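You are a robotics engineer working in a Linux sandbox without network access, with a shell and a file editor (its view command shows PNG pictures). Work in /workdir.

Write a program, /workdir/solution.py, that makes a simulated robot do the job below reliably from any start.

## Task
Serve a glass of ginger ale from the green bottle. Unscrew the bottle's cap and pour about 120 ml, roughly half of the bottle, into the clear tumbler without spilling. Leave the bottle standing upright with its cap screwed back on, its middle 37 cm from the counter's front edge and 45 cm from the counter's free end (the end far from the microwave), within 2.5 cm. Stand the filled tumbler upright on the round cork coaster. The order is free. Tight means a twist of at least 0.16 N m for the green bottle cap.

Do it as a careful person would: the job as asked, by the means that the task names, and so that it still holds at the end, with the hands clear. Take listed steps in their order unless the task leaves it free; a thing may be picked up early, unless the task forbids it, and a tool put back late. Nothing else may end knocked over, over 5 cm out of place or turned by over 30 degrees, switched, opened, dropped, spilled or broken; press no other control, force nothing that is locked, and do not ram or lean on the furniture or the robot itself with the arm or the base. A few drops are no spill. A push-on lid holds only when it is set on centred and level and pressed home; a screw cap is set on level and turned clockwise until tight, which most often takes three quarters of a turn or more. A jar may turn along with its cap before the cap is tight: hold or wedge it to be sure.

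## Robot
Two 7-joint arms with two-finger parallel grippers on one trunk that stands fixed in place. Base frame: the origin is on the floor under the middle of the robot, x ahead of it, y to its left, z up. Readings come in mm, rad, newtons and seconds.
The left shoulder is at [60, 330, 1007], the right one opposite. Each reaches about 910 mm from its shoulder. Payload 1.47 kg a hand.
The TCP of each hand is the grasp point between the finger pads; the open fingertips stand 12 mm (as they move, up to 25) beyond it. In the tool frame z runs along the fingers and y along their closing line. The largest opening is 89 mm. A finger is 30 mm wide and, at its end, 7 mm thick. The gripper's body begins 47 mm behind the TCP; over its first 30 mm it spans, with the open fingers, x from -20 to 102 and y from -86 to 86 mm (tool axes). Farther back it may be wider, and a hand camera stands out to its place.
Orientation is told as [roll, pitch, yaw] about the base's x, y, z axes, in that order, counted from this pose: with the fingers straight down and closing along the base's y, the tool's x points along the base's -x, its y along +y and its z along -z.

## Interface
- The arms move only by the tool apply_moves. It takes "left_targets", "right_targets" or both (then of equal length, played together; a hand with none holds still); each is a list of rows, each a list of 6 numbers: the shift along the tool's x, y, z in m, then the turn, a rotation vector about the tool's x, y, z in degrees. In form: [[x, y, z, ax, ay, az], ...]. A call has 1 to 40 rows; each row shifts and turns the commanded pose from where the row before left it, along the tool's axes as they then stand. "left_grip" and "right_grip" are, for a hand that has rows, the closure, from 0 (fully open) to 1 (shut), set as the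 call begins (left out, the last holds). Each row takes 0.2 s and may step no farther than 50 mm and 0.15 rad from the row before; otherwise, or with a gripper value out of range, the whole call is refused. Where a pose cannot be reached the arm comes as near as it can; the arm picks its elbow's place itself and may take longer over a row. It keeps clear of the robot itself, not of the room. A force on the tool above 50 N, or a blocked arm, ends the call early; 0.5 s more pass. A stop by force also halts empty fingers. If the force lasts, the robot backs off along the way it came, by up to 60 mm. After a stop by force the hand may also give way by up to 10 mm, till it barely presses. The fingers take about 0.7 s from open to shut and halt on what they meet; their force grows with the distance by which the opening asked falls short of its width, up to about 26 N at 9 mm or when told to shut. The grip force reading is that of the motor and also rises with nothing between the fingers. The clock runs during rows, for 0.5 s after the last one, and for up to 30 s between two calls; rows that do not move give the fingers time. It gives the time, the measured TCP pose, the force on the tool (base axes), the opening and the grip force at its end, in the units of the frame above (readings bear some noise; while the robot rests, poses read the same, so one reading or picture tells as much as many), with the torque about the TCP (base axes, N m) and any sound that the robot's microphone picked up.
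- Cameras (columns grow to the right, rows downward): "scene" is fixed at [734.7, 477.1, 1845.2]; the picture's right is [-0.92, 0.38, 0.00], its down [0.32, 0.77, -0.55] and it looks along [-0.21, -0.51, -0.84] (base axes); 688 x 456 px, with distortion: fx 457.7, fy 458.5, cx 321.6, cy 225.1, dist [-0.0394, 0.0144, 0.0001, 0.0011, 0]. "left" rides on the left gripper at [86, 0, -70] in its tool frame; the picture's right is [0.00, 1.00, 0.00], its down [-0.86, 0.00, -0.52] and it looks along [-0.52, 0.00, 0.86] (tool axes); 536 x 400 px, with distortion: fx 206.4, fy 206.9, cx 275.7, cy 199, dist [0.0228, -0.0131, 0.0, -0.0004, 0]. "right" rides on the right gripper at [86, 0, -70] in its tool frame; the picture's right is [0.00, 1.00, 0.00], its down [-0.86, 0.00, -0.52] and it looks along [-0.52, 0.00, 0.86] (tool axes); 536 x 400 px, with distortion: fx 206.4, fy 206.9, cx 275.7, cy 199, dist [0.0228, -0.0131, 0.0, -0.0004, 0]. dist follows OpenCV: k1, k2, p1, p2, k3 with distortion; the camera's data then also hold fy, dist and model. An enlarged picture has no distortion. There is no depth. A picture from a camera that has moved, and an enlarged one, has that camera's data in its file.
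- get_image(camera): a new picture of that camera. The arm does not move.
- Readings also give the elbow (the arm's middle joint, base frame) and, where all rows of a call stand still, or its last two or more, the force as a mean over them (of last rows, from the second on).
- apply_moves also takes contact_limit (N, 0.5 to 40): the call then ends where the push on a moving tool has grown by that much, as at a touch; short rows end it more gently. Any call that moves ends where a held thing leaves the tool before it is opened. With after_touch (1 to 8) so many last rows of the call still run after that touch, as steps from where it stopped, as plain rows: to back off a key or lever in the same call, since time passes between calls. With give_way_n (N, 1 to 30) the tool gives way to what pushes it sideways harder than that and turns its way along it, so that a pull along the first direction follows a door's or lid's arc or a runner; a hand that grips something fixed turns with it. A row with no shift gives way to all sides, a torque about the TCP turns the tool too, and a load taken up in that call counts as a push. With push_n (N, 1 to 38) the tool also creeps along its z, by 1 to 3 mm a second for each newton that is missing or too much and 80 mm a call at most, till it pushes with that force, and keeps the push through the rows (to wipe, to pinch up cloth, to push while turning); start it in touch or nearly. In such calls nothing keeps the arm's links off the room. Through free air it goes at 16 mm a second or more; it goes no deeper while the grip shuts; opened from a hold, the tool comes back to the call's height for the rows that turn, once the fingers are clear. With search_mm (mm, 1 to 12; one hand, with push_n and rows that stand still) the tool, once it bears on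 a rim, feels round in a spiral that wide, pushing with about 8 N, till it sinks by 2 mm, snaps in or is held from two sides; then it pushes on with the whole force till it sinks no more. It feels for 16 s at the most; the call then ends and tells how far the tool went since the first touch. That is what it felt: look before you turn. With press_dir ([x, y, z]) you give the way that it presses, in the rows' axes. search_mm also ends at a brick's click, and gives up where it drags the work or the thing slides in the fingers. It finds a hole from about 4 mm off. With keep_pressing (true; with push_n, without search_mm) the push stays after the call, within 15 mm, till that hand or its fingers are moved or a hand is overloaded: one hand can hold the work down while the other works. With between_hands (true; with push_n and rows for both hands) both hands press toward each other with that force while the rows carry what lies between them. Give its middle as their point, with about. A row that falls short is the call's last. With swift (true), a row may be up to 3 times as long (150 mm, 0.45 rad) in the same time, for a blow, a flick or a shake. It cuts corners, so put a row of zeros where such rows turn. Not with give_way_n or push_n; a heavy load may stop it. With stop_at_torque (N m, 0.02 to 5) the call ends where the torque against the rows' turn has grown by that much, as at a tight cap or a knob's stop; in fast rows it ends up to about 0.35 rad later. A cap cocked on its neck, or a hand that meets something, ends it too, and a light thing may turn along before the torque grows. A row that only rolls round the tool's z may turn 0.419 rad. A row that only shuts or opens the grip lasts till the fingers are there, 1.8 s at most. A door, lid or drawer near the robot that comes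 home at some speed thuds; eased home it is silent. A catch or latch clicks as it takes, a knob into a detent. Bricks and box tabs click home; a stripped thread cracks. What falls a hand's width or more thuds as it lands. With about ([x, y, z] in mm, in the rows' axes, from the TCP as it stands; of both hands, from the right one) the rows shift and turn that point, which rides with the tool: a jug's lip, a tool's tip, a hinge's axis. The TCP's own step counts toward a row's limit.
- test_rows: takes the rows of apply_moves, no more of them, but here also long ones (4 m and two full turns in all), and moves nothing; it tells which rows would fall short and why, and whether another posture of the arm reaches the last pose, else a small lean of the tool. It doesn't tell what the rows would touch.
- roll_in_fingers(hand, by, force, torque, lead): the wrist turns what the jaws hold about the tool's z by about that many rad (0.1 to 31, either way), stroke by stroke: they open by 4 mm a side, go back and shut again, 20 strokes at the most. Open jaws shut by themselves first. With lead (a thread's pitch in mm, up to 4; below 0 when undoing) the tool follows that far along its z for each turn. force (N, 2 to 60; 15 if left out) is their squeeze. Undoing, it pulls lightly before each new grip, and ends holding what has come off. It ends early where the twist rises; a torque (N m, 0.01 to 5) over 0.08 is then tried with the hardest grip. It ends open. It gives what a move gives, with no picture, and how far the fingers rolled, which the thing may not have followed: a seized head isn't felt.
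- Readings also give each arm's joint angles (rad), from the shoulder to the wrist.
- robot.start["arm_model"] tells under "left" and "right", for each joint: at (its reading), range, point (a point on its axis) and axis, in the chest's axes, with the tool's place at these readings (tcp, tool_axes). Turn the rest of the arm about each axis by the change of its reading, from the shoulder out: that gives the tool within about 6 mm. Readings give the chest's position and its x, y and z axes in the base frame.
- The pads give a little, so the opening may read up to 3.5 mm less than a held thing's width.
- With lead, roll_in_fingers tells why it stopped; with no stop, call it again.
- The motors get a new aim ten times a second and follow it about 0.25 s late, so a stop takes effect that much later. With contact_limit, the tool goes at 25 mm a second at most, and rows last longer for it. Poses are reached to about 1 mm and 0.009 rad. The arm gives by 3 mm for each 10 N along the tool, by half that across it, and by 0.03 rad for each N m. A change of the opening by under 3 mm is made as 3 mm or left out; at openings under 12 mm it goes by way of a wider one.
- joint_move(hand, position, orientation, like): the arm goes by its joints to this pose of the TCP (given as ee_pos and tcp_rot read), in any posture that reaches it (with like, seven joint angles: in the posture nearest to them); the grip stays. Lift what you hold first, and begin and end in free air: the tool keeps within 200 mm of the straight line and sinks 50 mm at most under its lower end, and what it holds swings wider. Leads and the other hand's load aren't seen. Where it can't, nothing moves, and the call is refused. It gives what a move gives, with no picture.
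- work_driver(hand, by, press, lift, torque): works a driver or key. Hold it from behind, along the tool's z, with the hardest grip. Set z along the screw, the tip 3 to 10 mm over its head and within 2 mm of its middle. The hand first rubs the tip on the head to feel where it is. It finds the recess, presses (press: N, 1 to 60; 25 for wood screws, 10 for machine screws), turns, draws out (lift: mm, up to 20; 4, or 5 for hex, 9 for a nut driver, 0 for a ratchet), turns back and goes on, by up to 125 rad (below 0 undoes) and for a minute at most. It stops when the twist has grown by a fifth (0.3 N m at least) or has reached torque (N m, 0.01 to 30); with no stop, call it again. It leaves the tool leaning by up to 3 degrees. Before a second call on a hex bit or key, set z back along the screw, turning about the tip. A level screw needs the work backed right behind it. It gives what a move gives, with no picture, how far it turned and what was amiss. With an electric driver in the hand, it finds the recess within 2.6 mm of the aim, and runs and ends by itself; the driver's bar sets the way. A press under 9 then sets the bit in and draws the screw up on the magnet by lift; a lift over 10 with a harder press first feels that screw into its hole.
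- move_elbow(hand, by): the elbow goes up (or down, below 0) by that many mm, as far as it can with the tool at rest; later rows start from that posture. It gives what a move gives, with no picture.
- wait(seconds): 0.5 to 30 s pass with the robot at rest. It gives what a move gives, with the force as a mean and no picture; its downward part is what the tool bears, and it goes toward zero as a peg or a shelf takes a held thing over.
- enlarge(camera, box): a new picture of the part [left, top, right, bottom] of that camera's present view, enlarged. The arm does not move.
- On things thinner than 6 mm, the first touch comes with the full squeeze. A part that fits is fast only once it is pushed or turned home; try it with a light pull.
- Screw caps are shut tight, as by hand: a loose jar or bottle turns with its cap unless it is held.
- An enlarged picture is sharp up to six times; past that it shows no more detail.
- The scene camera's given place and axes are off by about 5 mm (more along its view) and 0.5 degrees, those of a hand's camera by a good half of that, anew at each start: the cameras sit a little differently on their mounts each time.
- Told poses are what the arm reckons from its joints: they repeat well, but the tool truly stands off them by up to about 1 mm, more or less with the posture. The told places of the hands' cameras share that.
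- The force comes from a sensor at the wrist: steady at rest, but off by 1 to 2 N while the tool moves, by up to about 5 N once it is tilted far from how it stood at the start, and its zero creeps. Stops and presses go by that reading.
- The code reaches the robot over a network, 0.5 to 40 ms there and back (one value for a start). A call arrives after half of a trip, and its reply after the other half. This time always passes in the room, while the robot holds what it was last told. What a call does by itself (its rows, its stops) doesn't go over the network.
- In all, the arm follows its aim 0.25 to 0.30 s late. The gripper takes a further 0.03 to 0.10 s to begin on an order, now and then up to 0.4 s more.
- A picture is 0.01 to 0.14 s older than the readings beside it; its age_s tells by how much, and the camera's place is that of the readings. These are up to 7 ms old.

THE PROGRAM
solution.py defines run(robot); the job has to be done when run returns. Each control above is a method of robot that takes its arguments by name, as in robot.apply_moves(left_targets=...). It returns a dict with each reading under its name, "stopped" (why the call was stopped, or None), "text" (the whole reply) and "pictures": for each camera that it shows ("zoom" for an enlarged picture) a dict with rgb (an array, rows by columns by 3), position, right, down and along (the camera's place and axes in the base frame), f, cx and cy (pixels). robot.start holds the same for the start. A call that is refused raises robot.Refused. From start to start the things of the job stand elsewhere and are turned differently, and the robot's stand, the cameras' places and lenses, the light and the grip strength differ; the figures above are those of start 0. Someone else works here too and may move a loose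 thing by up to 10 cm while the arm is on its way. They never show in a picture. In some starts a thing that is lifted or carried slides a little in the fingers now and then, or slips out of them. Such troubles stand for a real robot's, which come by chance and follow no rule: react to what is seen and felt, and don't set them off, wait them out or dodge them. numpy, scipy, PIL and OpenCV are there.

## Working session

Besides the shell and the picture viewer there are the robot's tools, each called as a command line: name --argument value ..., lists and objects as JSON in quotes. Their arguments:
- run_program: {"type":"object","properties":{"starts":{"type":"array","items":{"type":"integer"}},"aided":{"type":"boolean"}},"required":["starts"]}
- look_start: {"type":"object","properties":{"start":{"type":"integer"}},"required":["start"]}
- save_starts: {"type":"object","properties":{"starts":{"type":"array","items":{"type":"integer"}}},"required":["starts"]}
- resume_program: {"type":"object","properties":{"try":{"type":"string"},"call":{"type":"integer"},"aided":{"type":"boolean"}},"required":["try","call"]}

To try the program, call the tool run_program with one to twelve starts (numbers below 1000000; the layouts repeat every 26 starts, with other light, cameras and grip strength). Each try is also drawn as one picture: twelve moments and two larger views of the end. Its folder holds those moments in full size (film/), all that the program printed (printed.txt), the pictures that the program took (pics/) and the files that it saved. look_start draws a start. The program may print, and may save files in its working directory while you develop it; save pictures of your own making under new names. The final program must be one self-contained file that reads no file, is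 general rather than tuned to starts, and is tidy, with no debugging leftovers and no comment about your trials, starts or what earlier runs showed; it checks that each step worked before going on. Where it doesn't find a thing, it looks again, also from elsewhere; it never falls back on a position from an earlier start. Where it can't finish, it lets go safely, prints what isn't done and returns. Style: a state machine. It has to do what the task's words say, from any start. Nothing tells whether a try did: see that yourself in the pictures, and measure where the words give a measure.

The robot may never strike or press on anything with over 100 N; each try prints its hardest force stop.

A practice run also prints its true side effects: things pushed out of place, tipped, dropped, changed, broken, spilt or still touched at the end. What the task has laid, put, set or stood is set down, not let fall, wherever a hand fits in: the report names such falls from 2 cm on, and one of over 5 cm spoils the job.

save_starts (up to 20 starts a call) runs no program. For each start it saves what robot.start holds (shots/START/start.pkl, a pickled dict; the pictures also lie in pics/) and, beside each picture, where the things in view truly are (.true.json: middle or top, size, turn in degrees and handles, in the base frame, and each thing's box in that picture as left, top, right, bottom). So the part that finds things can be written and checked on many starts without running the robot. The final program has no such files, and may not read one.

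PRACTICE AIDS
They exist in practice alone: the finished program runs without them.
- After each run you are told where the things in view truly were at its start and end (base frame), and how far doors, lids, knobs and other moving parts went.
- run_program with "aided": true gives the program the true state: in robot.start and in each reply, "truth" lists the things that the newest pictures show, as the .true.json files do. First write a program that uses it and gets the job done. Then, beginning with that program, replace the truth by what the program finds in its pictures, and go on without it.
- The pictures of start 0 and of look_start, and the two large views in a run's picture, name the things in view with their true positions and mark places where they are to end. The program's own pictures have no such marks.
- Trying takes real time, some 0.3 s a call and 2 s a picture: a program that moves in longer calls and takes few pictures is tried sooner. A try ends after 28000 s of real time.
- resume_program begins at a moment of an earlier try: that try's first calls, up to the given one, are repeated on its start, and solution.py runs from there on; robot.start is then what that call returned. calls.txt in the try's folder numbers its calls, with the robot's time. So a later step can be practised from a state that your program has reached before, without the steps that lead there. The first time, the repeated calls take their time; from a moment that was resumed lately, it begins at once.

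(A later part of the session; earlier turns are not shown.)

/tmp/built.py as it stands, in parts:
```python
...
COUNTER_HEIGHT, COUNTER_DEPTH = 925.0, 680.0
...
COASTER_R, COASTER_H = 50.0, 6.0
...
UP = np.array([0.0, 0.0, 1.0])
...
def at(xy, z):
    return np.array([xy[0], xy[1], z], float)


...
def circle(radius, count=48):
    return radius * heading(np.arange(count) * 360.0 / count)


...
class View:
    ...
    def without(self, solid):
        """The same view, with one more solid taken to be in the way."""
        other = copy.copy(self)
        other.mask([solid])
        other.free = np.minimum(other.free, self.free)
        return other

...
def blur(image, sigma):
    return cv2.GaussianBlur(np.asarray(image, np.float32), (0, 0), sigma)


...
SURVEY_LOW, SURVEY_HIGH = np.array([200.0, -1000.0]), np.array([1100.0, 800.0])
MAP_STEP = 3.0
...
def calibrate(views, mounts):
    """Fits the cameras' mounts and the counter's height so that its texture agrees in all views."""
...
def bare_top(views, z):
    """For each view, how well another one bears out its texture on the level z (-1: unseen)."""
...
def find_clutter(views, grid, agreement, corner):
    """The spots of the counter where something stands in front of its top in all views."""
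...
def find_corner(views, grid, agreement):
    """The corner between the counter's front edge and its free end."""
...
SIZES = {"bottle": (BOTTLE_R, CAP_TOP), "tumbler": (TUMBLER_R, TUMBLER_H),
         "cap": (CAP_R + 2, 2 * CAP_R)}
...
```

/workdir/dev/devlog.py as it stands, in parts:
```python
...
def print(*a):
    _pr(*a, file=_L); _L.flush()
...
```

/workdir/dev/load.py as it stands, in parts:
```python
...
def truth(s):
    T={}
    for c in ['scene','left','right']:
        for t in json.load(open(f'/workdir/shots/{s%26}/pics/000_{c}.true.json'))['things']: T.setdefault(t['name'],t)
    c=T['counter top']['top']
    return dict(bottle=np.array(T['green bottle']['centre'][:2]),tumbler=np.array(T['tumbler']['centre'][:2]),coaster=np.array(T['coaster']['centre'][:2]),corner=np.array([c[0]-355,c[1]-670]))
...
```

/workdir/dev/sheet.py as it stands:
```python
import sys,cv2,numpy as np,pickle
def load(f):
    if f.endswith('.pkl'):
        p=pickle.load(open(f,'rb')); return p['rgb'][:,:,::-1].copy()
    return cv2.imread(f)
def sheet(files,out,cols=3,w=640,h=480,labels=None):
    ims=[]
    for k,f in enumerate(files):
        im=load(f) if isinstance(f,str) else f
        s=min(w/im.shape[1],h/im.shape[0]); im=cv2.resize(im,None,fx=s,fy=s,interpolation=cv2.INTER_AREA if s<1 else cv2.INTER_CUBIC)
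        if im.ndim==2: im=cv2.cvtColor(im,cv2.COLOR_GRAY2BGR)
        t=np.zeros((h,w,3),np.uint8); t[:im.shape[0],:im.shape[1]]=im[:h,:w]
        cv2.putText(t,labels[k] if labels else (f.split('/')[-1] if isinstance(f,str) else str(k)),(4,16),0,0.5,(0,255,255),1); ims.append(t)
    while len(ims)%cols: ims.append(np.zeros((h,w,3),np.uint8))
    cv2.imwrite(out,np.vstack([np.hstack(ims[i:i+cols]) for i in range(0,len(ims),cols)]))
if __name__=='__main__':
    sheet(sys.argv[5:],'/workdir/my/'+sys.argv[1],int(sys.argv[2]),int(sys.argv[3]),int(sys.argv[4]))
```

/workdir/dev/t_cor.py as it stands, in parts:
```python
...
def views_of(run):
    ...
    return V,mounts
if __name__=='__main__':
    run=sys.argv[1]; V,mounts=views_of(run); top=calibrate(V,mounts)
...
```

```bash
cd /workdir/dev; sed -n 330,731p src/e_job.py
```

```text
    def stand(self, hand):
        """Sets a thing down close by where it stands flat: not on the coaster's edge."""
        body, name = self.body, self.held[hand].name
        (place, axes), coaster = body.pose(hand), self.world.feet["coaster"]
        away, clear = (place - coaster) * (1, 1, 0), COASTER_R + SIZES[name][0]
        if name == "tumbler" and norm(away) < 45:
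            foot = self.home(name)
        else:
            foot = coaster + unit(away) * max(norm(away), clear)
        if norm((foot - place)[:2]) > 5:
            body.move(hand, [Leg(at(spot, place[2] + 12), axes) for spot in (place, foot)], 8.0)
        self.set_down(hand, foot)

    def regrip(self, hand):
        """Stands the held thing down, lets it settle, and grips it at the right height again."""
        body, (name, grip, _) = self.body, self.held[hand]
        self.stand(hand)
        if body.grip(hand, min(grip.width + 20, OPENING)) < grip.width + 6:
            raise Trouble(f"the {hand} hand has not opened")
        foot = self.refresh(name, hand)
        body.move(hand, [Leg(foot + grip.height * UP, body.pose(hand)[1])], 5.0, contact_limit=4.0)
        self.close(hand)

    def let_go(self, hand):
        """Opens a hand and draws it back from the thing."""
        body = self.body
        body.grip(hand, OPENING)
        del self.held[hand]
        body.move(hand, [body.shifted(hand, -STANDOFF * body.pose(hand)[1][:, 2])], 30.0)

    def tip(self, tilts, pause=0.0, raised=0.0, **guard):
        """After a pause, tilts the bottle past these angles with its lip over the tumbler.

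        Tells whether it has got there: a contact limit may end the move before.
        """
        body, tumbler = self.body, self.world.feet["tumbler"] + raised * UP
        legs = [pour_leg(tumbler, self.serving.yaw, tilt, self.slid) for tilt in tilts]
        rows = body.rows(HOLDER, legs, 28.0, 0.145)
        stopped = body.play(HOLDER, [STILL] * max(round(pause / ROW_S), 0) + rows, **guard)
        axis = body.pose(HOLDER)[1] @ aim(0.0, BODY_GRIP.pitch).T @ UP
        end = body.now["clock"] - LAG_S
        self.gauge.turn(end - ROW_S * len(rows), end, np.degrees(np.arccos(min(axis[2], 1.0))))
        self.check_hold(HOLDER)
        if not (stopped and guard):
            body.check_arrival(HOLDER, legs[-1])
        return not stopped

    def tip_in(self):
        """Brings the lip over the tumbler, and the bottle to a tilt at which nothing runs yet."""
        self.confirm("tumbler", HOLDER)
        self.look_at_mouth()
        for _ in range(3):
            arrived = self.tip([22, 45] if self.gauge.tilt < 20 else [45],
                               contact_limit=self.guard(HOLDER))
            self.glance("tumbler", HOLDER)
            self.look_at_mouth()
            if arrived:
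                self.tip([55])
                return
        raise Trouble("the bottle meets something as it is tilted")

    def right_bottle(self):
        """Turns a tilted bottle upright, high enough to clear the counter even if it has slid."""
        if HOLDER in self.held and self.holds(HOLDER) and self.gauge.tilt > 3:
            self.tip([tilt for tilt in (60, 45, 22, 0) if tilt < self.gauge.tilt], raised=35.0)

    def over_neck(self, outline, side):
        """Brings the capper over the bottle's neck, and finds the neck's middle.

        Two pictures, half a turn apart, cancel what is amiss with the camera's mount.
        """
        body, foot, found = self.body, self.world.feet["bottle"], []
        body.move(CAPPER, [self.neck_leg(foot, h, 90 * side) for h in (FREE_H + 10, CAP_LOOK_H)],
                  **opened(CAPPER, CAP_OPENING))
        for k in range(2):
            if k:
                body.roll(CAPPER, side * np.pi)
            view = body.zoom(CAPPER, sleeve(foot, 28, 125, 200))
            shift, score = best_offset(edge_score([view], "glow", outline, foot), 14, 0.1)
            if score < 0.18:
                raise Trouble("the bottle's neck does not show")
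            found.append(foot + shift)
        return np.mean(found, 0)

    def neck_leg(self, foot, height, slant):
        """The capper's pose over the neck, turned by slant from the middle of its wrist's range."""
        return neck_leg(foot, height, bearing(foot - self.body.arms[CAPPER].shoulder) + slant)

    def has_cap(self, hand):
        return abs(self.body.width(hand) - 2 * CAP_R) < 1.8

    def check_cap(self, hand):
        if not self.has_cap(hand):
            raise Trouble("the cap is not between the fingers")

    def pinch_cap(self, hand, yaw, pitch):
        """Looks at the loose cap from near, and grips it.  Gives the yaw that this took."""
        body, world, thought = self.body, self.world, self.world.cap_axis
        body.move(hand, [pinch_leg(world.feet["cap"], thought, yaw, pitch, CAP_HOVER_H)],
                  **opened(hand, CAP_OPENING))
        self.examine_cap(hand)
        foot, axis = world.feet["cap"], world.cap_axis
        if axis @ thought < 0.9:
            raise Trouble("the cap lies otherwise than was thought")
        yaw += np.degrees(np.arcsin(np.cross(thought, axis)[2]))
        body.move(hand, [pinch_leg(foot, axis, yaw, pitch, 2 * CAP_R)])
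        body.move(hand, [pinch_leg(foot, axis, yaw, pitch)], 5.0, contact_limit=3.0)
        body.grip(hand, 0.0)
        self.check_cap(hand)
        return yaw

    def take_cap(self, way):
        """Notes that a hand has the cap, and how it would lay it down."""
        self.cap, self.cap_way = "held", way
        self.world.feet.pop("cap", None)

    def way_to_rest(self):
        rest = self.resting
        return CapWay(CAPPER, rest.way + [pinch_leg(rest.spot, UP, rest.yaw, 90.0, CAP_LOW_H)],
                      rest.spot, UP)

    def lay_cap(self):
        """Carries the cap to its spot, lays it down, and looks how it lies."""
        body, (hand, legs, spot, axis) = self.body, self.cap_way
        place, axes = body.pose(hand)
        body.move(hand, [Leg(at(place, legs[0].place[2]), axes)] + legs, CAP_STEP)
        body.play(hand, body.rows(hand, [body.shifted(hand, -(CAP_LOW_H + 5) * UP)], 2.5, 0.1),
                  contact_limit=2.5)
        self.check_cap(hand)
        body.grip(hand, CAP_OPENING)
        self.cap, self.world.feet["cap"], self.world.cap_axis = "down", spot, axis
        body.move(hand, [body.shifted(hand, CAP_HOVER_H * UP)], 20.0)
        self.examine_cap(hand)
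        self.clear(hand)

    def clear(self, hand):
        """Takes a hand that has had the cap up into free air, and opens it there."""
        self.rise(hand)
        self.body.grip(hand, OPENING)

    def cap_gap(self):
        """How much higher the capper stands than where it grips a tight cap."""
        return self.body.pose(CAPPER)[0][2] - self.world.top - CAP_GRIP_H

    def make_safe(self):
        """Sets down what the hands hold, and takes them into free air."""
        body = self.body
        if self.cap == "held" and self.has_cap(self.cap_way.hand):
            self.lay_cap()
        elif self.cap == "held":
            self.cap = "missing"
            self.world.feet["cap"] = at(body.pose(self.cap_way.hand)[0], self.world.top)
        for hand in HANDS:
            if hand not in self.held and body.width(hand) < OPENING - 5:
                body.grip(hand, CAP_OPENING)
                self.clear(hand)
        self.right_bottle()
        for hand in list(self.held):
            if self.holds(hand):
                self.stand(hand)
            self.let_go(hand)
        for hand in HANDS:
            self.rise(hand)

    # ------------------------------------------------------------------------ states

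    def survey(self):
        """Finds the counter's corner, the clutter and the things."""
        views = self.tour() + list(self.body.first_views.values())
        if self.setbacks:
            views.append(self.body.look("scene"))
        top = calibrate(views, self.body.mounts)
        grid, agreement = bare_top(views, top)
        corner = find_corner(views, grid, agreement)
        feet = {name: self.search(name, views, corner) for name in THINGS}
        self.world = World(corner, find_clutter(views, grid, agreement, corner), feet)
        return self.decide

    def send(self, name, target):
        """Plans to carry a thing to the target, if need be by way of another spot."""
        grips = [BODY_GRIP] if name == "bottle" and not self.cap_tight else GRIPS[name]
        way = self.planner.transfer(self.world, name, target, grips)
        if way:
            self.errand = (name, target, way)
            return True
        spots = self.world.free_spots(name, (480, -200), (720, 300), 80)
        foot = self.world.feet[name]
        spots = spots[(norm(spots - foot) > 90) & (norm(spots - target) > 90)]
        for spot in spots[np.argsort(norm(spots - foot) + norm(spots - target))[:6]]:
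            if self.planner.transfer(self.world.supposing(**{name: spot}), name, target, grips):
                way = self.planner.transfer(self.world, name, spot, grips)
                if way:
                    self.errand = (name, spot, way)
                    return True
        return False

    def decide(self):
        """Chooses the next step from how things stand."""
        world = self.world
        if self.served and (self.cap_tight or self.cap == "lost"):
            astray = [name for name in ("tumbler", "bottle") if not self.in_place(name)]
            if not astray:
                return self.inspect
            if any(self.send(name, self.home(name)) for name in astray):
                return self.transfer
            raise Trouble(f"there is no way to move the {astray[0]}")
        if not self.served and (self.site is None
                                or norm(self.site - world.feet["tumbler"]) > MOVED_MM):
            self.site = next((site for site in self.planner.sites(world)
                              if norm(site - world.feet["tumbler"]) <= MOVED_MM
                              or self.send("tumbler", site)), None)
            if self.site is None:
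                raise Trouble("there is no place to fill the tumbler at")
            if norm(self.site - world.feet["tumbler"]) > MOVED_MM:
                return self.transfer
        return self.prepare

    def prepare(self):
        """Gets the bottle, and a cap that lies about, to where the two hands can work on them."""
        world, planner = self.world, self.planner
        self.serving = planner.serving(world, not self.served)
        if not self.serving:
            self.site = None
            raise Trouble("there is no way to open the bottle and pour")
        there = norm(self.serving.station - world.feet["bottle"]) < 1
        if not there and self.send("bottle", self.serving.station):
            return self.transfer
        if not there and self.cap != "down":
            raise Trouble("there is no way to fetch the bottle")
        if there and self.cap == "down" and world.cap_axis[2] > 0.9:
            self.resting = planner.resting(world, self.serving, world.feet["cap"][None])
            if self.resting:
                return self.hold
        self.resting = planner.resting(world, self.serving)
        if not self.resting:
            raise Trouble("there is no spot for the cap to wait on")
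        return self.right_cap if self.cap == "down" else self.hold

    def transfer(self):
        """Carries a thing low over the counter and stands it at its target."""
        name, target, way = self.errand
        hand = way.hand
        self.take(name, way)
        self.look_round(name)
        stops = [(self.world.feet[name], way.first), (way.via, (way.first + way.last) / 2),
                 (target, way.last)]
        self.carry(hand, carry_legs(name, way.grip, stops)[:-1])
        if target[2] > self.world.top + 1:
            self.refresh("coaster", hand)
            target = self.home(name)
            self.carry(hand, carry_legs(name, way.grip, [(target, way.last)])[:1])
        self.set_down(hand, target)
        self.let_go(hand)
        self.confirm(name, hand)
        self.rise(hand)
        return self.decide

    def right_cap(self):
        """Brings the loose cap towards its spot, and turns it towards lying top up."""
        way = self.planner.righting(self.world, self.resting.spot)
        if not way:
            self.cap = "lost"
            print("the cap lies out of reach")
            return self.decide
        self.swing_in(way.hand, way.posture)
        yaw = self.pinch_cap(way.hand, way.yaw, way.first)
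        legs = [pinch_leg(self.world.feet["cap"], self.world.cap_axis, yaw, way.first, way.over)]
        legs += [pinch_leg(way.spot, way.after, way.yaw + way.swing, way.last, over)
                 for over in (way.over, CAP_LOW_H)]
        self.take_cap(CapWay(way.hand, legs, way.spot, way.after))
        self.lay_cap()
        return self.decide

    def hold(self):
        """The holder grips the bottle where it is to be opened."""
        self.take("bottle", self.serving)
        self.serving.station = at(self.body.pose(HOLDER)[0], self.world.top)
        return self.uncap if self.cap == "on" else self.recap if self.served else self.pour

    def uncap(self):
        """The capper unscrews the cap and lays it on the counter."""
        body = self.body
        self.cap = "on" if self.cap_tight else "missing"
        foot = self.over_neck(disc_outline(CAP_R - 0.3, CAP_TOP), 1)
        body.move(CAPPER, [self.neck_leg(foot, CAP_LOOK_H - 10, -90)])
        body.move(CAPPER, [self.neck_leg(foot, CAP_GRIP_H, -90)], 5.0, contact_limit=5.0)
        body.grip(CAPPER, 0.0)
        self.check_cap(CAPPER)
        self.cap, self.cap_tight = "on", False
        body.call("roll_in_fingers", hand=CAPPER, by=-24.0, force=40.0, lead=-THREAD_PITCH)
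        if "come off" not in (body.now["stopped"] or ""):
            raise Trouble("the cap has not come off")
        self.take_cap(self.way_to_rest())
        body.move(CAPPER, [body.shifted(CAPPER, 15 * UP)], 5.0, contact_limit=5.0)
        self.lay_cap()
        self.park(CAPPER)
        return self.recap if self.served else self.pour

    def pour(self):
        """Takes the open bottle to the tumbler and pours, tilting it by steps."""
        body, plan, gauge = self.body, self.serving, self.gauge
        self.look_round("bottle")
        self.carry(HOLDER, carry_legs("bottle", BODY_GRIP, [(plan.station, plan.first)])[:1]
                   + [pour_leg(self.world.feet["tumbler"], plan.yaw, 0)])
        self.tip_in()
        while not self.served:
            if gauge.tilt > HOLDS[-1, 0] - 2:
                raise Trouble("the bottle has run dry")
            self.tip([max(gauge.next_tilt(), gauge.tilt + 1)])
            for _ in range(3):
                if gauge.full_at() < body.now["clock"] + 1.3:
                    break
                weight = body.bears(HOLDER)
                gauge.weigh(body.now["clock"] - 0.5, weight)
            self.served = gauge.full_at() < body.now["clock"] + 1.3
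        self.tip([60, 45], pause=gauge.full_at() - body.now["clock"] - LAG_S)
        self.tip([22, 0], contact_limit=2.5)
        return self.put_back

    def put_back(self):
        """Stands the open bottle where it was opened."""
        plan = self.serving
        self.check_hold(HOLDER)
        self.right_bottle()
        place, axes = self.body.pose(HOLDER)
        if norm(place - plan.station - BODY_GRIP.height * UP) > 5:
            over, _ = carry_legs("bottle", BODY_GRIP, [(plan.station, plan.first)])
            self.carry(HOLDER, [Leg(at(place, over.place[2]), axes), over])
            self.regrip(HOLDER)
        return self.recap if self.served and self.cap == "down" else self.recover

    def fetch_cap(self, foot):
        """The capper picks the cap up, and holds it over the neck.

        It grips twice, a quarter turn apart, which sets the cap in the middle of the fingers.
        """
        body, rest = self.body, self.resting
        body.move(CAPPER, [self.neck_leg(foot, CAP_LOOK_H, 0)] + rest.way[1:])
        self.pinch_cap(CAPPER, rest.yaw, 90.0)
        body.grip(CAPPER, CAP_OPENING)
        body.roll(CAPPER, -np.radians(rest.swing))
        body.grip(CAPPER, 0.0)
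        self.check_cap(CAPPER)
        self.take_cap(self.way_to_rest())
        (place, axes), via = body.pose(CAPPER), rest.way[1]
        body.move(CAPPER, [Leg(at(place, via.place[2]), axes), via]
                  + [self.neck_leg(foot, via.place[2] - foot[2], slant) for slant in (0, 90)],
                  CAP_STEP)

    def recap(self):
        """The capper feels the cap onto the neck and screws it tight; the holder lets go."""
        body = self.body
        foot = self.over_neck(ring_outline, -1)
        self.fetch_cap(foot)
        body.move(CAPPER, [self.neck_leg(foot, CAP_GRIP_H + 17, 90)], 5.0, contact_limit=5.0)
        body.play(CAPPER, [STILL] * 2, push_n=8.0, search_mm=4.0)
        self.check_cap(CAPPER)
        if self.cap_gap() > 9:
            raise Trouble("the cap has not gone over the neck")
        self.cap = "on"
        body.play(CAPPER, [[0.0] * 5 + [15.0]] * 10, push_n=5.0)
        reply = body.call("roll_in_fingers", hand=CAPPER, by=20.0, force=40.0, lead=THREAD_PITCH,
                          torque=2 * TIGHT_NM)
        if ("torque asked" not in (reply["stopped"] or "") or reply["fingers rolled"] < 6
                or self.cap_gap() > 4.5):
            raise Trouble("the cap has not screwed home")
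        self.cap_tight = True
        body.grip(CAPPER, CAP_OPENING)
        self.clear(CAPPER)
        self.park(CAPPER)
        self.let_go(HOLDER)
        self.confirm("bottle", HOLDER)
        self.rise(HOLDER)
        return self.decide

    def inspect(self):
        """With the hands clear, looks at everything once more."""
        for hand in HANDS:
            self.park(hand)
        for name in THINGS:
            self.world.feet[name] = self.find_again(name)
        return None if self.in_place("bottle") and self.in_place("tumbler") else self.decide

    def recover(self):
        """After a setback: lets go safely and looks where everything is."""
        if not self.world:
            return self.survey
        self.make_safe()
        for name in THINGS:
            self.world.feet[name] = self.find_again(name)
        if self.cap in ("down", "missing"):
            self.find_cap()
        return self.decide

    def give_up(self):
        """Lets go of everything."""
        if self.world:
            self.make_safe()


def run(robot):
    Job(robot).run()
```

```bash
cd /workdir/dev; kill 8066; pkill -f t_dry; cat > t_58b.py <<'E'
from t_cor import *
run=sys.argv[1]; V,mounts=views_of(run); top=calibrate(V,mounts)
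grid,ag=bare_top(V,top); corner=find_corner(V,grid,ag); print(top,corner,truth(int(run.split('start')[1]))['corner'],mounts)
cl=find_clutter(V,grid,ag,corner)
ims=[]
for v,a in zip(V,ag):
    b=cv2.cvtColor((np.clip(a,0,1)*255).astype(np.uint8),cv2.COLOR_GRAY2BGR); b[a<0]=(90,0,0); b[(a>=0)&(a<0.68),2]=200; ims.append(b)
ims.append(cv2.cvtColor(cl.astype(np.uint8)*255,cv2.COLOR_GRAY2BGR))
cv2.imwrite('/workdir/my/a.png',np.vstack([np.hstack(ims[i:i+2]) for i in range(0,10,2)]))
E
python3 t_58b.py 021_start58; head -30 ../runs/021_start58/log.txt | cut -c1-250
```

```text
926.3610939142058 [ 384.   -544.    926.36] [ 380. -550.] {'left': array([-1.05,  2.9 , -3.89, -0.  , -0.  ,  0.  ]), 'right': array([ 5.16,  1.84,  2.59, -0.  , -0.  ,  0.  ]), 'scene': array([ 0.06,  4.4 , -0.17, -0.  ,  0.  ,  0.01])}
===== survey
#1 t=2.2 (3s) joint_move {'hand': 'left', 'like': [0.62, -0.33, -0.3, 1.61, -0.1, 1.84, -1.26]} | l p[399.6, 260.3, 1219.8] w88.8 F[-0.1, 0.3, 0.2] T[-0.04, -0.02, 0.0] q[0.6, -0.33, -0.28, 1.61, -0.09, 1.84, -1.26]  
      truth green bottle [ 684. -417.  999.] {'yaw': -129.0, 'tilt': 0, 'foot_top_z': [925.0, 1074.0]}
      truth tumbler [ 538. -206.  971.] {'yaw': 46.0, 'tilt': 0, 'foot_top_z': [925.0, 1017.0]}
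      truth coaster [440. -31. 928.] {'yaw': -160.0, 'tilt': 0, 'foot_top_z': [925.0, 931.0]}
#2 t=4.2 (3s) joint_move {'hand': 'right', 'like': [0.62, -0.33, -0.3, 1.61, -0.1, 1.84, -1.26]} | r p[400.6, -260.6, 1220.5] w88.8 F[0.1, -0.2, 0.2] T[0.03, 0.01, -0.01] q[0.61, -0.32, -0.3, 1.61, -0.09, 1.85, -1.26]  
      truth green bottle cap [ 684. -417. 1070.] {'yaw': -129.0, 'tilt': 0, 'foot_top_z': [1062.0, 1077.0]}
#3 t=4.2 (2s) get_image {'camera': 'left'}  
#4 t=4.2 (2s) get_image {'camera': 'right'}  
#5 t=7.1 (4s) apply_moves {'left_targets': 11, 'right_targets': 11} | l p[479.9, 220.2, 1190.3] w88.8 F[0.2, 0.3, 0.1] T[-0.04, 0.02, -0.01] q[0.43, -0.06, -0.16, 1.46, -0.01, 1.74, 0.26] | r p[479.8, -218.8, 1189.4] w88.8 F[-0.2, 0.0, 0.2] T[-0.01, 
#6 t=7.1 (2s) get_image {'camera': 'left'}  
#7 t=7.1 (2s) get_image {'camera': 'right'}  
#8 t=9.1 (3s) apply_moves {'left_targets': 6, 'right_targets': 6} | l p[600.4, 239.9, 1180.8] w88.8 F[-0.1, -0.2, 1.0] T[0.02, 0.08, 0.02] q[0.36, -0.26, -0.14, 2.01, -0.28, 0.68, 0.36] | r p[599.2, -240.5, 1180.4] w88.8 F[0.0, 0.2, -0.3] T[-0.02, -0
#9 t=9.1 (2s) get_image {'camera': 'left'}  
#10 t=9.1 (1s) get_image {'camera': 'right'}  
      find bottle 9 [([683.0, -414.8, 926.3], 1.82), ([683.0, -414.7, 926.3], 1.79), ([682.9, -414.7, 926.3], 1.77), ([746.0, -461.1, 926.3], 0.16)]
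      find coaster 9 [([441.5, -33.5, 926.3], 1.22)]
      find tumbler 9 [([537.8, -206.1, 926.3], 1.3), ([469.5, 37.7, 926.3], 0.1), ([469.5, -81.5, 926.3], 0.0), ([722.5, 40.8, 926.3], -0.03)]
#11 t=25.9 (14s) apply_moves {'left_targets': 6, 'right_targets': 6} | l p[479.5, 219.2, 1189.8] w88.8 F[0.1, -0.3, -0.4] T[0.05, 0.02, 0.0] q[0.4, -0.06, -0.14, 1.47, -0.01, 1.74, 0.27] | r p[480.2, -220.2, 1189.6] w88.8 F[-0.1, 0.0, -0.3] T[0.01, -
#12 t=25.9 (2s) enlarge {'camera': 'right', 'box': [163, 21, 351, 161]}  
      find tumbler 1 [([536.1, -205.1, 926.3], 2.09), ([536.1, -205.1, 926.3], 2.09), ([510.3, -225.9, 926.3], 0.23), ([564.3, -227.3, 926.3], 0.13)]
   corner [ 384.   -544.    926.35] {'left': array([-1.07,  2.89, -3.87, -0.  , -0.  ,  0.  ]), 'right': array([ 5.15,  1.83,  2.58, -0.  , -0.  ,  0.  ]), 'scene': array([ 0.15,  4.52, -0.23, -0.  ,  0.  ,  0.01])}
===== decide
   errand ('tumbler', array([610., 120., 926.]), namespace(hand='left', grip=Grip(height=74.0, pitch=30, width=78.5, cost=0.6666666666666666), first=np.float64(-78.33971775144377), last=np.float64(-80.89214379154818), via=array([573.06, -42.56, 926.1
   serving None 
   resting None
===== transfer
#13 t=37.5 (13s) joint_move {'hand': 'right', 'like': [0.27, -0.41, -0.58, 1.63, -0.23, 1.86, 0.19]} | r p[348.8, -521.0, 1214.7] w88.8 F[-0.2, -0.5, 0.1] T[0.06, -0.03, -0.01] q[0.23, -0.4, -0.56, 1.63, -0.21, 1.85, 0.17]  
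#14 t=39.9 (5s) joint_move {'hand': 'left', 'like': [-0.39, 0.24, 1.18, 1.79, 0.81, 0.52, -1.26]} | l p[522.3, -137.6, 1150.9] w88.8 F[0.7, 1.9, -1.0] T[-0.28, 0.03, -0.15] q[-0.38, 0.24, 1.17, 1.79, 0.8, 0.52, -1.25]  
#15 t=39.9 (2s) enlarge {'camera': 'left', 'box': [205, 185, 347, 291]}  
```

View /workdir/my/a.png

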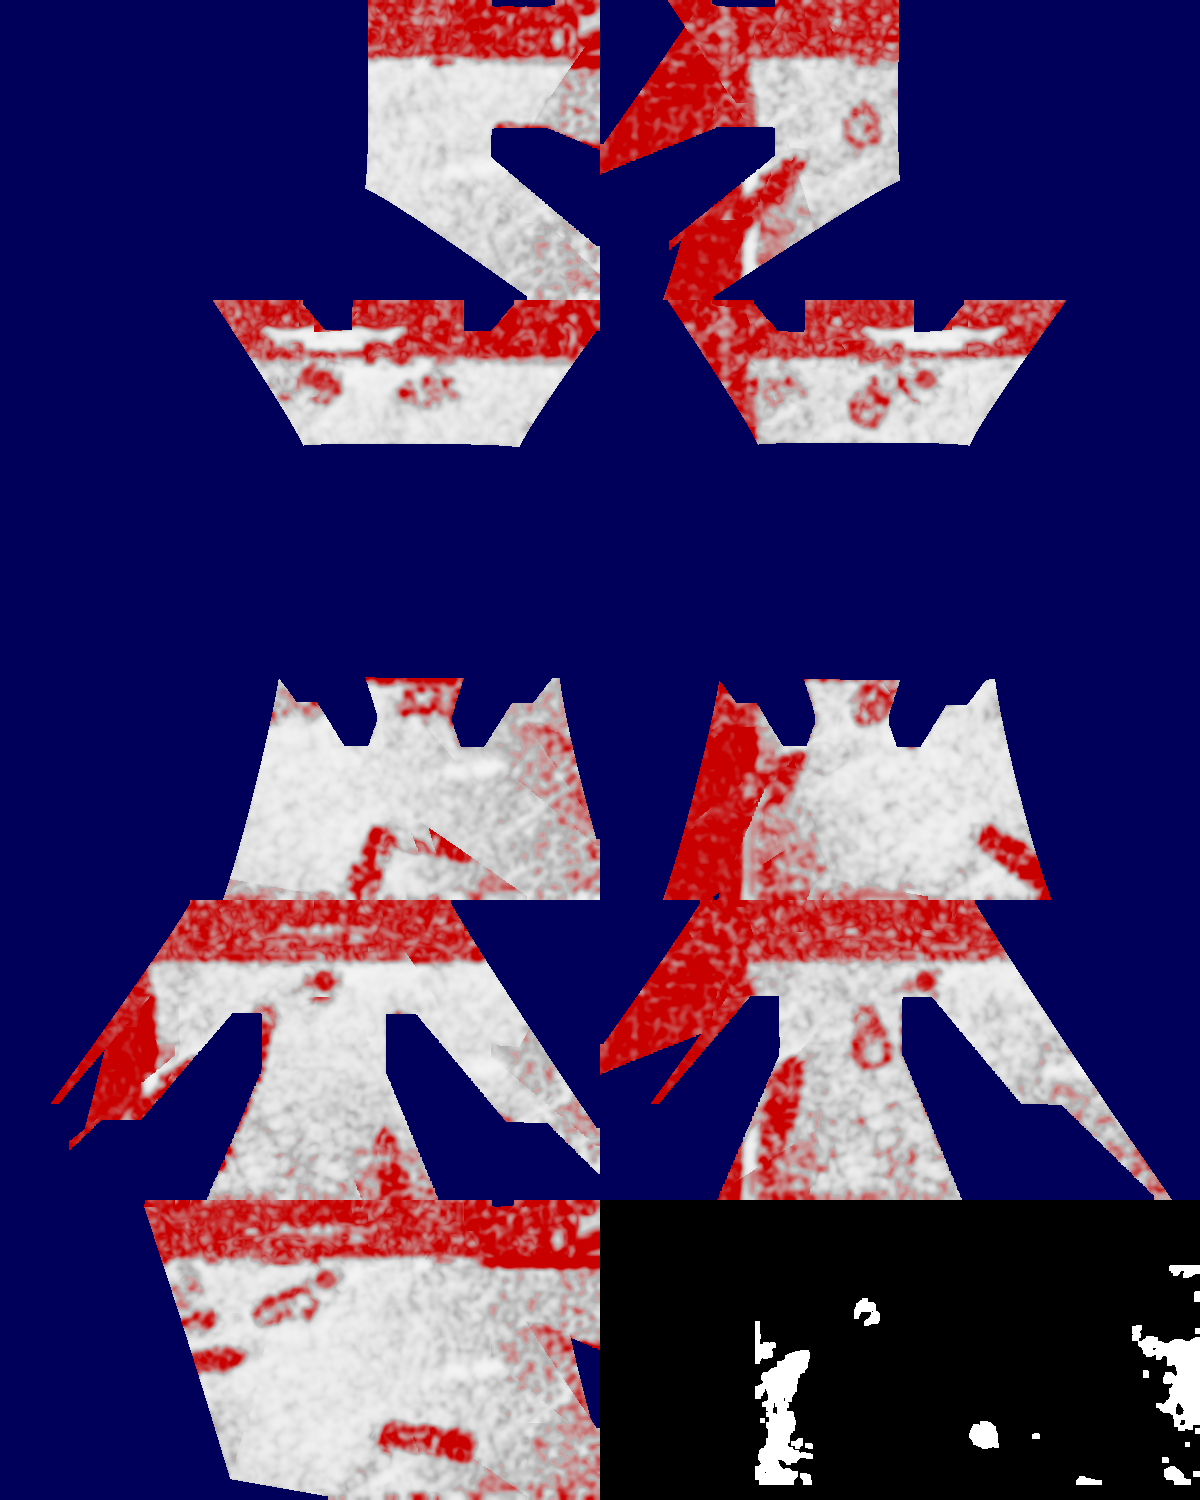

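```bash
cd /workdir/dev; cat t_cor2.py; cat load.py; python3 - <<'E'
import json,glob,collections
C=collections.defaultdict(list)
for s in range(26):
    seen={}
    for f in glob.glob(f'/workdir/shots/{s}/pics/*.true.json'):
        d=json.load(open(f))
        for t in (d if isinstance(d,list) else d.get('things',[])):
            seen[t['name']]=t
    print(s,[(n,[round(x) for x in t.get('centre',t.get('top',[0]))],t.get('size')) for n,t in seen.items() if not any(w in n for w in ('green','tumbler','coaster','counter','microwave'))])
E
```

```text
from t_cor import *
import inspect
src=open('/tmp/built.py').read()
a=src.index('def find_edge'); b=src.index('def find_corner')
spy={}
exec(src[a:b].replace('    if not 8 <','    SPY.append((near@across+offsets[edge],offsets[edge],alike[max(edge-15,0):edge-5].mean(),alike[:max(edge-5,1)].max(),alike[edge+5:edge+15].mean(),alike[edge+5:].min()))\n    if not 8 <'),G.__class__(find_corner.__globals__) and find_corner.__globals__)
SPY=find_corner.__globals__['SPY']=[]
runs=[r.split('/')[-2] for r in sorted(glob.glob('/workdir/runs/*/v010_right.pkl')) if r.split('/')[-2][:3]>='013']
for run in runs[int(sys.argv[1])::2]:
    try: V,mounts=views_of(run)
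    except Exception as e: print(run,'skip',repr(e)[:50]); continue
    top=calibrate(V,mounts); grid,ag=bare_top(V,top); del SPY[:]
    try: c=find_corner(V,grid,ag)
    except Trouble as e: print(run,e,SPY); continue
    t=truth(int(run.split('start')[1]))['corner']+(5,0)
    print(run,c[:2]-t,round(top,1),*[np.array(s)-(t[i],0,0,0,0,0) for i,s in enumerate(SPY)],flush=True)
import glob,pickle,json,os,sys,numpy as np
def build(parts):
    src=''.join(open(f).read() for f in sorted(glob.glob('/workdir/dev/src/*.py')) if os.path.basename(f)[0] in parts)
    open('/tmp/built.py','w').write(src); g={'__name__':'built'}; exec(compile(src,'/tmp/built.py','exec'),g); return {k:v for k,v in g.items() if not k.startswith('__')}
np.set_printoptions(precision=2,suppress=True,linewidth=170)
def truth(s):
    T={}
    for c in ['scene','left','right']:
        for t in json.load(open(f'/workdir/shots/{s%26}/pics/000_{c}.true.json'))['things']: T.setdefault(t['name'],t)
    c=T['counter top']['top']
    return dict(bottle=np.array(T['green bottle']['centre'][:2]),tumbler=np.array(T['tumbler']['centre'][:2]),coaster=np.array(T['coaster']['centre'][:2]),corner=np.array([c[0]-355,c[1]-670]))
import cv2
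def logged(G,run,n):
    f=glob.glob('/workdir/runs/%s/v%03d*.pkl'%(run,n))[0]; d=pickle.load(open(f,'rb'))
    v=G['View'](d['camera'],{**d['picture'],'rgb':cv2.imdecode(d['png'],1)[:,:,::-1]},d['mount'])
    v.old_clear=cv2.imdecode(d['clear'],0); v.truth=d['truth']; v.state=d['state']; return v
import types
_B={}
def masked(G,run,n):
    v=logged(G,run,n); s=v.state
    if 'arm_model' not in s: s={**pickle.load(open('/workdir/shots/0/start.pkl','rb')),**s}
    b=G['Body'].__new__(G['Body']); b.now=s
    b.arms={h:G['Arm'](s['arm_model'][h],s['chest position'],s['chest axes']) for h in G['HANDS']}
    v.mask(b.solids(v.camera)); v.body=b; return v
def finds(name,pat='0*'):
    import re
    for f in sorted(glob.glob('/workdir/runs/%s/log.txt'%pat)):
        n=0; run=f.split('/')[-2]
        for l in open(f):
            m=re.match(r'#(\d+)',l)
            if m: n=int(m[1])
            if l.strip().startswith('find %s 1 '%name): yield run,n,eval(l.strip().split(' ',3)[3])
0 []
1 []
2 []
3 []
4 []
5 []
6 []
7 []
8 []
9 []
10 []
11 []
12 []
13 []
14 []
15 []
16 []
17 []
18 []
19 []
20 []
21 []
22 [('pill bottle cap', [810, 200, 1044], [54.0, 54.0, 11.0])]
23 []
24 []
25 []
```

```bash
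cd /workdir/dev; cat > t_clu0.py <<'E'
from t_cor import *
runs=[r.split('/')[-2] for r in sorted(glob.glob('/workdir/runs/*/v010_right.pkl')) if r.split('/')[-2][:3]>='013']
os.makedirs('/tmp/cal',exist_ok=True); done=set()
runs=[r for r in runs if not (r.split('start')[1] in done or done.add(r.split('start')[1]))]
for run in runs[int(sys.argv[1])::2]:
    try: V,mounts=views_of(run)
    except Exception as e: print(run,'skip',repr(e)[:50]); continue
    top=calibrate(V,mounts); grid,ag=bare_top(V,top); c=find_corner(V,grid,ag)
    pickle.dump((mounts,top,c),open(f'/tmp/cal/{run}.pkl','wb'))
E
(python3 t_clu0.py 0 & python3 t_clu0.py 1; wait); ls /tmp/cal | wc -l
cat > t_clu.py <<'E'
from t_cor import *
def load(run):
    V,m=views_of(run); mounts,top,c=pickle.load(open(f'/tmp/cal/{run}.pkl','rb'))
    for k in m: m[k][:]=mounts[k]
    t=truth(int(run.split('start')[1])); feet={n:at(t[n],top) for n in ('bottle','tumbler','coaster')}
    return V,top,c,feet
runs=sorted((f[9:-4] for f in glob.glob('/tmp/cal/*.pkl')),key=lambda r:(int(r.split('start')[1])%26,r))
def tile(run,cl,feet):
    im=cv2.cvtColor(cl.astype(np.uint8)*255,cv2.COLOR_GRAY2BGR)
    for k,f in feet.items(): c=((f[:2]-SURVEY_LOW)/3).astype(int); cv2.circle(im,(int(c[1]),int(c[0])),25,(0,255,0) if k=='bottle' else (0,0,255),2)
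    im=cv2.resize(im[50:,130:],None,fx=.5,fy=.5,interpolation=cv2.INTER_AREA); s=int(run.split('start')[1])
    cv2.putText(im,'%d/%d'%(s%26,s),(60,12),0,.45,(0,255,255)); im[-1]=im[:,-1]=128; return im
def show(ims,name='a'):
    ims+= [ims[0]*0]*(-len(ims)%7)
    cv2.imwrite(f'/workdir/my/{name}.png',np.vstack([np.hstack(ims[i:i+7]) for i in range(0,len(ims),7)]))
if __name__=='__main__':
    ims=[]
    for run in runs:
        V,top,c,feet=load(run); grid,ag=bare_top(V,top); ims.append(tile(run,find_clutter(V,grid,ag,c),feet))
    show(ims)
E
time python3 t_clu.py
```

```text
47
real	1m14.155s
user	1m11.660s
sys	0m1.297s
```

View /workdir/my/a.png

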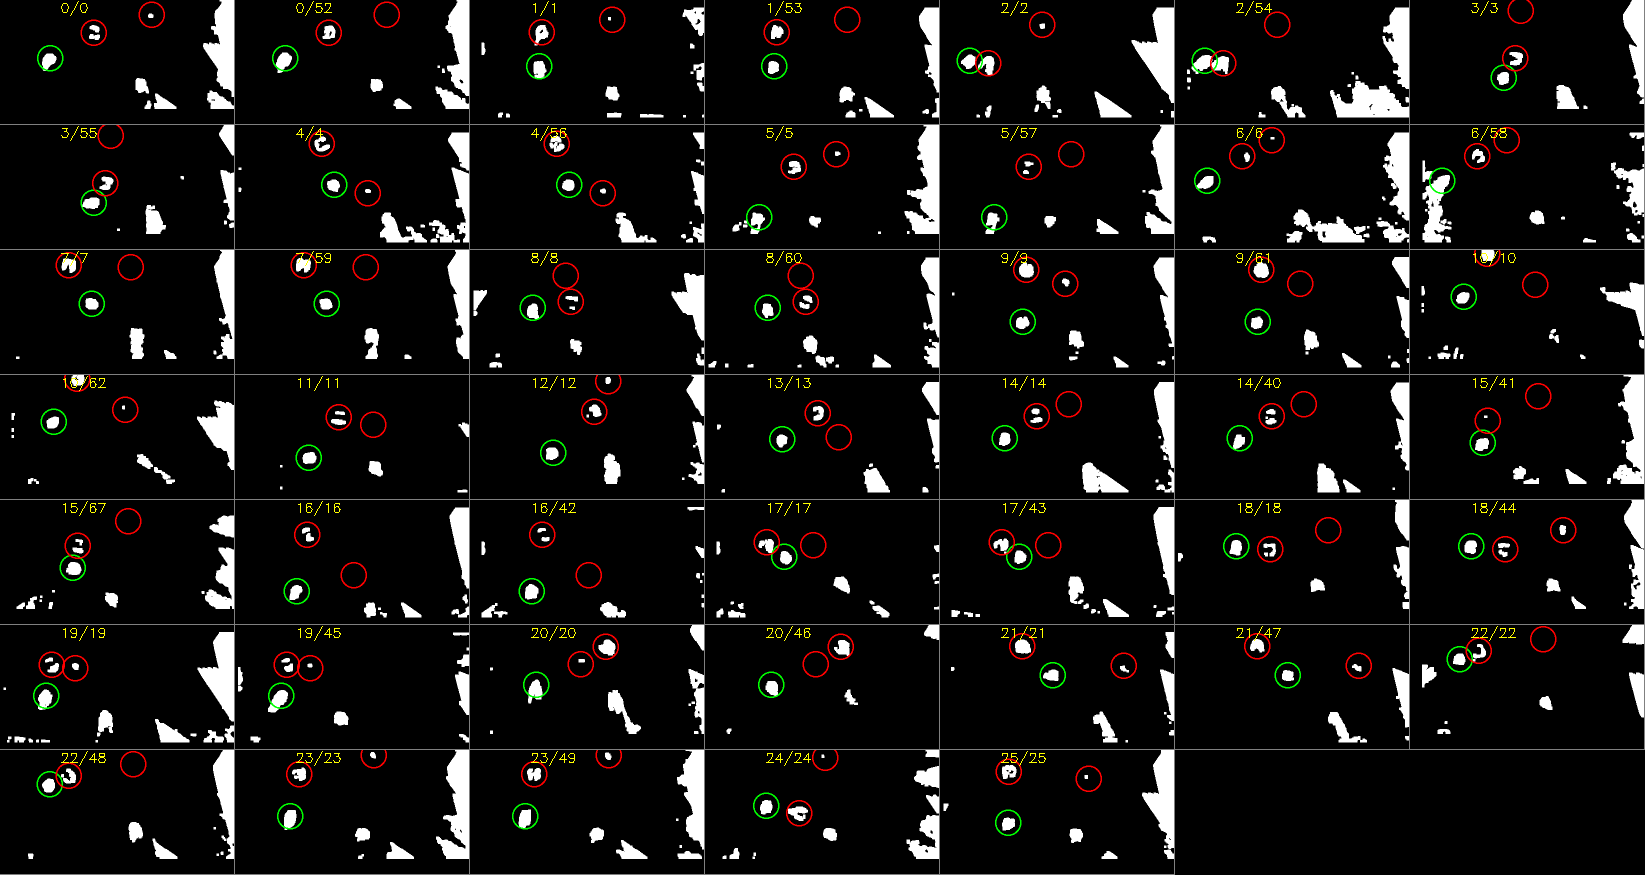

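```bash
cd /workdir/dev; cat > t_clu2.py <<'E'
from t_clu import *
EXT={**SIZES,'coaster':(COASTER_R,COASTER_H)}
def hull(name, foot, reach):
    radius, height = EXT[name]
    ring = foot + circle(radius + reach, 16)
    return np.vstack([ring, ring + height * UP])
def fc(views, grid, agreement, corner,k=0.8,lo=0.45,hi=0.72,pri=0.3,share=0.72):
    on_top = ((grid[..., :2] > corner[:2] + 8).all(-1)
              & (grid[..., 0] < corner[0] + COUNTER_DEPTH - 10))
    hidden, count = pri, 0.3
    for view, agrees in zip(views, agreement):
        eye = view.place
        seen=on_top&(agrees>=0)
        usual=blur(seen*agrees**3,20)/(blur(seen*agrees**2,20)+1e-6)
        state=np.where(seen,agrees<np.clip(k*usual,lo,hi),-1)
        for h in (5.0, 30.0, 55.0, 80.0):
            behind = eye + (grid + h * UP - eye) * (eye[2] - corner[2]) / (eye[2] - corner[2] - h)
            cells = np.moveaxis((behind[..., :2] - SURVEY_LOW) / MAP_STEP, -1, 0)
            value = ndimage.map_coordinates(state, cells, order=0, cval=-1)
            hidden, count = hidden + (value > 0), count + (value >= 0)
    return ndimage.binary_opening((hidden > share * count) & on_top, np.ones((5, 5)))
if __name__=='__main__':
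    A,B=[],[]
    for run in runs:
        V,top,c,feet=load(run); grid,ag=bare_top(V,top)
        A.append(tile(run,fc(V,grid,ag,c,k=0.85),feet))
        for n in ('bottle','tumbler'): V=[v.without(hull(n,feet[n],5)) for v in V]
        grid,ag=bare_top(V,top); pickle.dump((ag.astype(np.float16)),open(f'/tmp/ag_{run}.pkl','wb'))
        B.append(tile(run,fc(V,grid,ag,c,k=0.85),feet))
    show(A); show(B,'b')
E
time python3 t_clu2.py
```

```text
real	2m46.918s
user	2m41.875s
sys	0m1.955s
```

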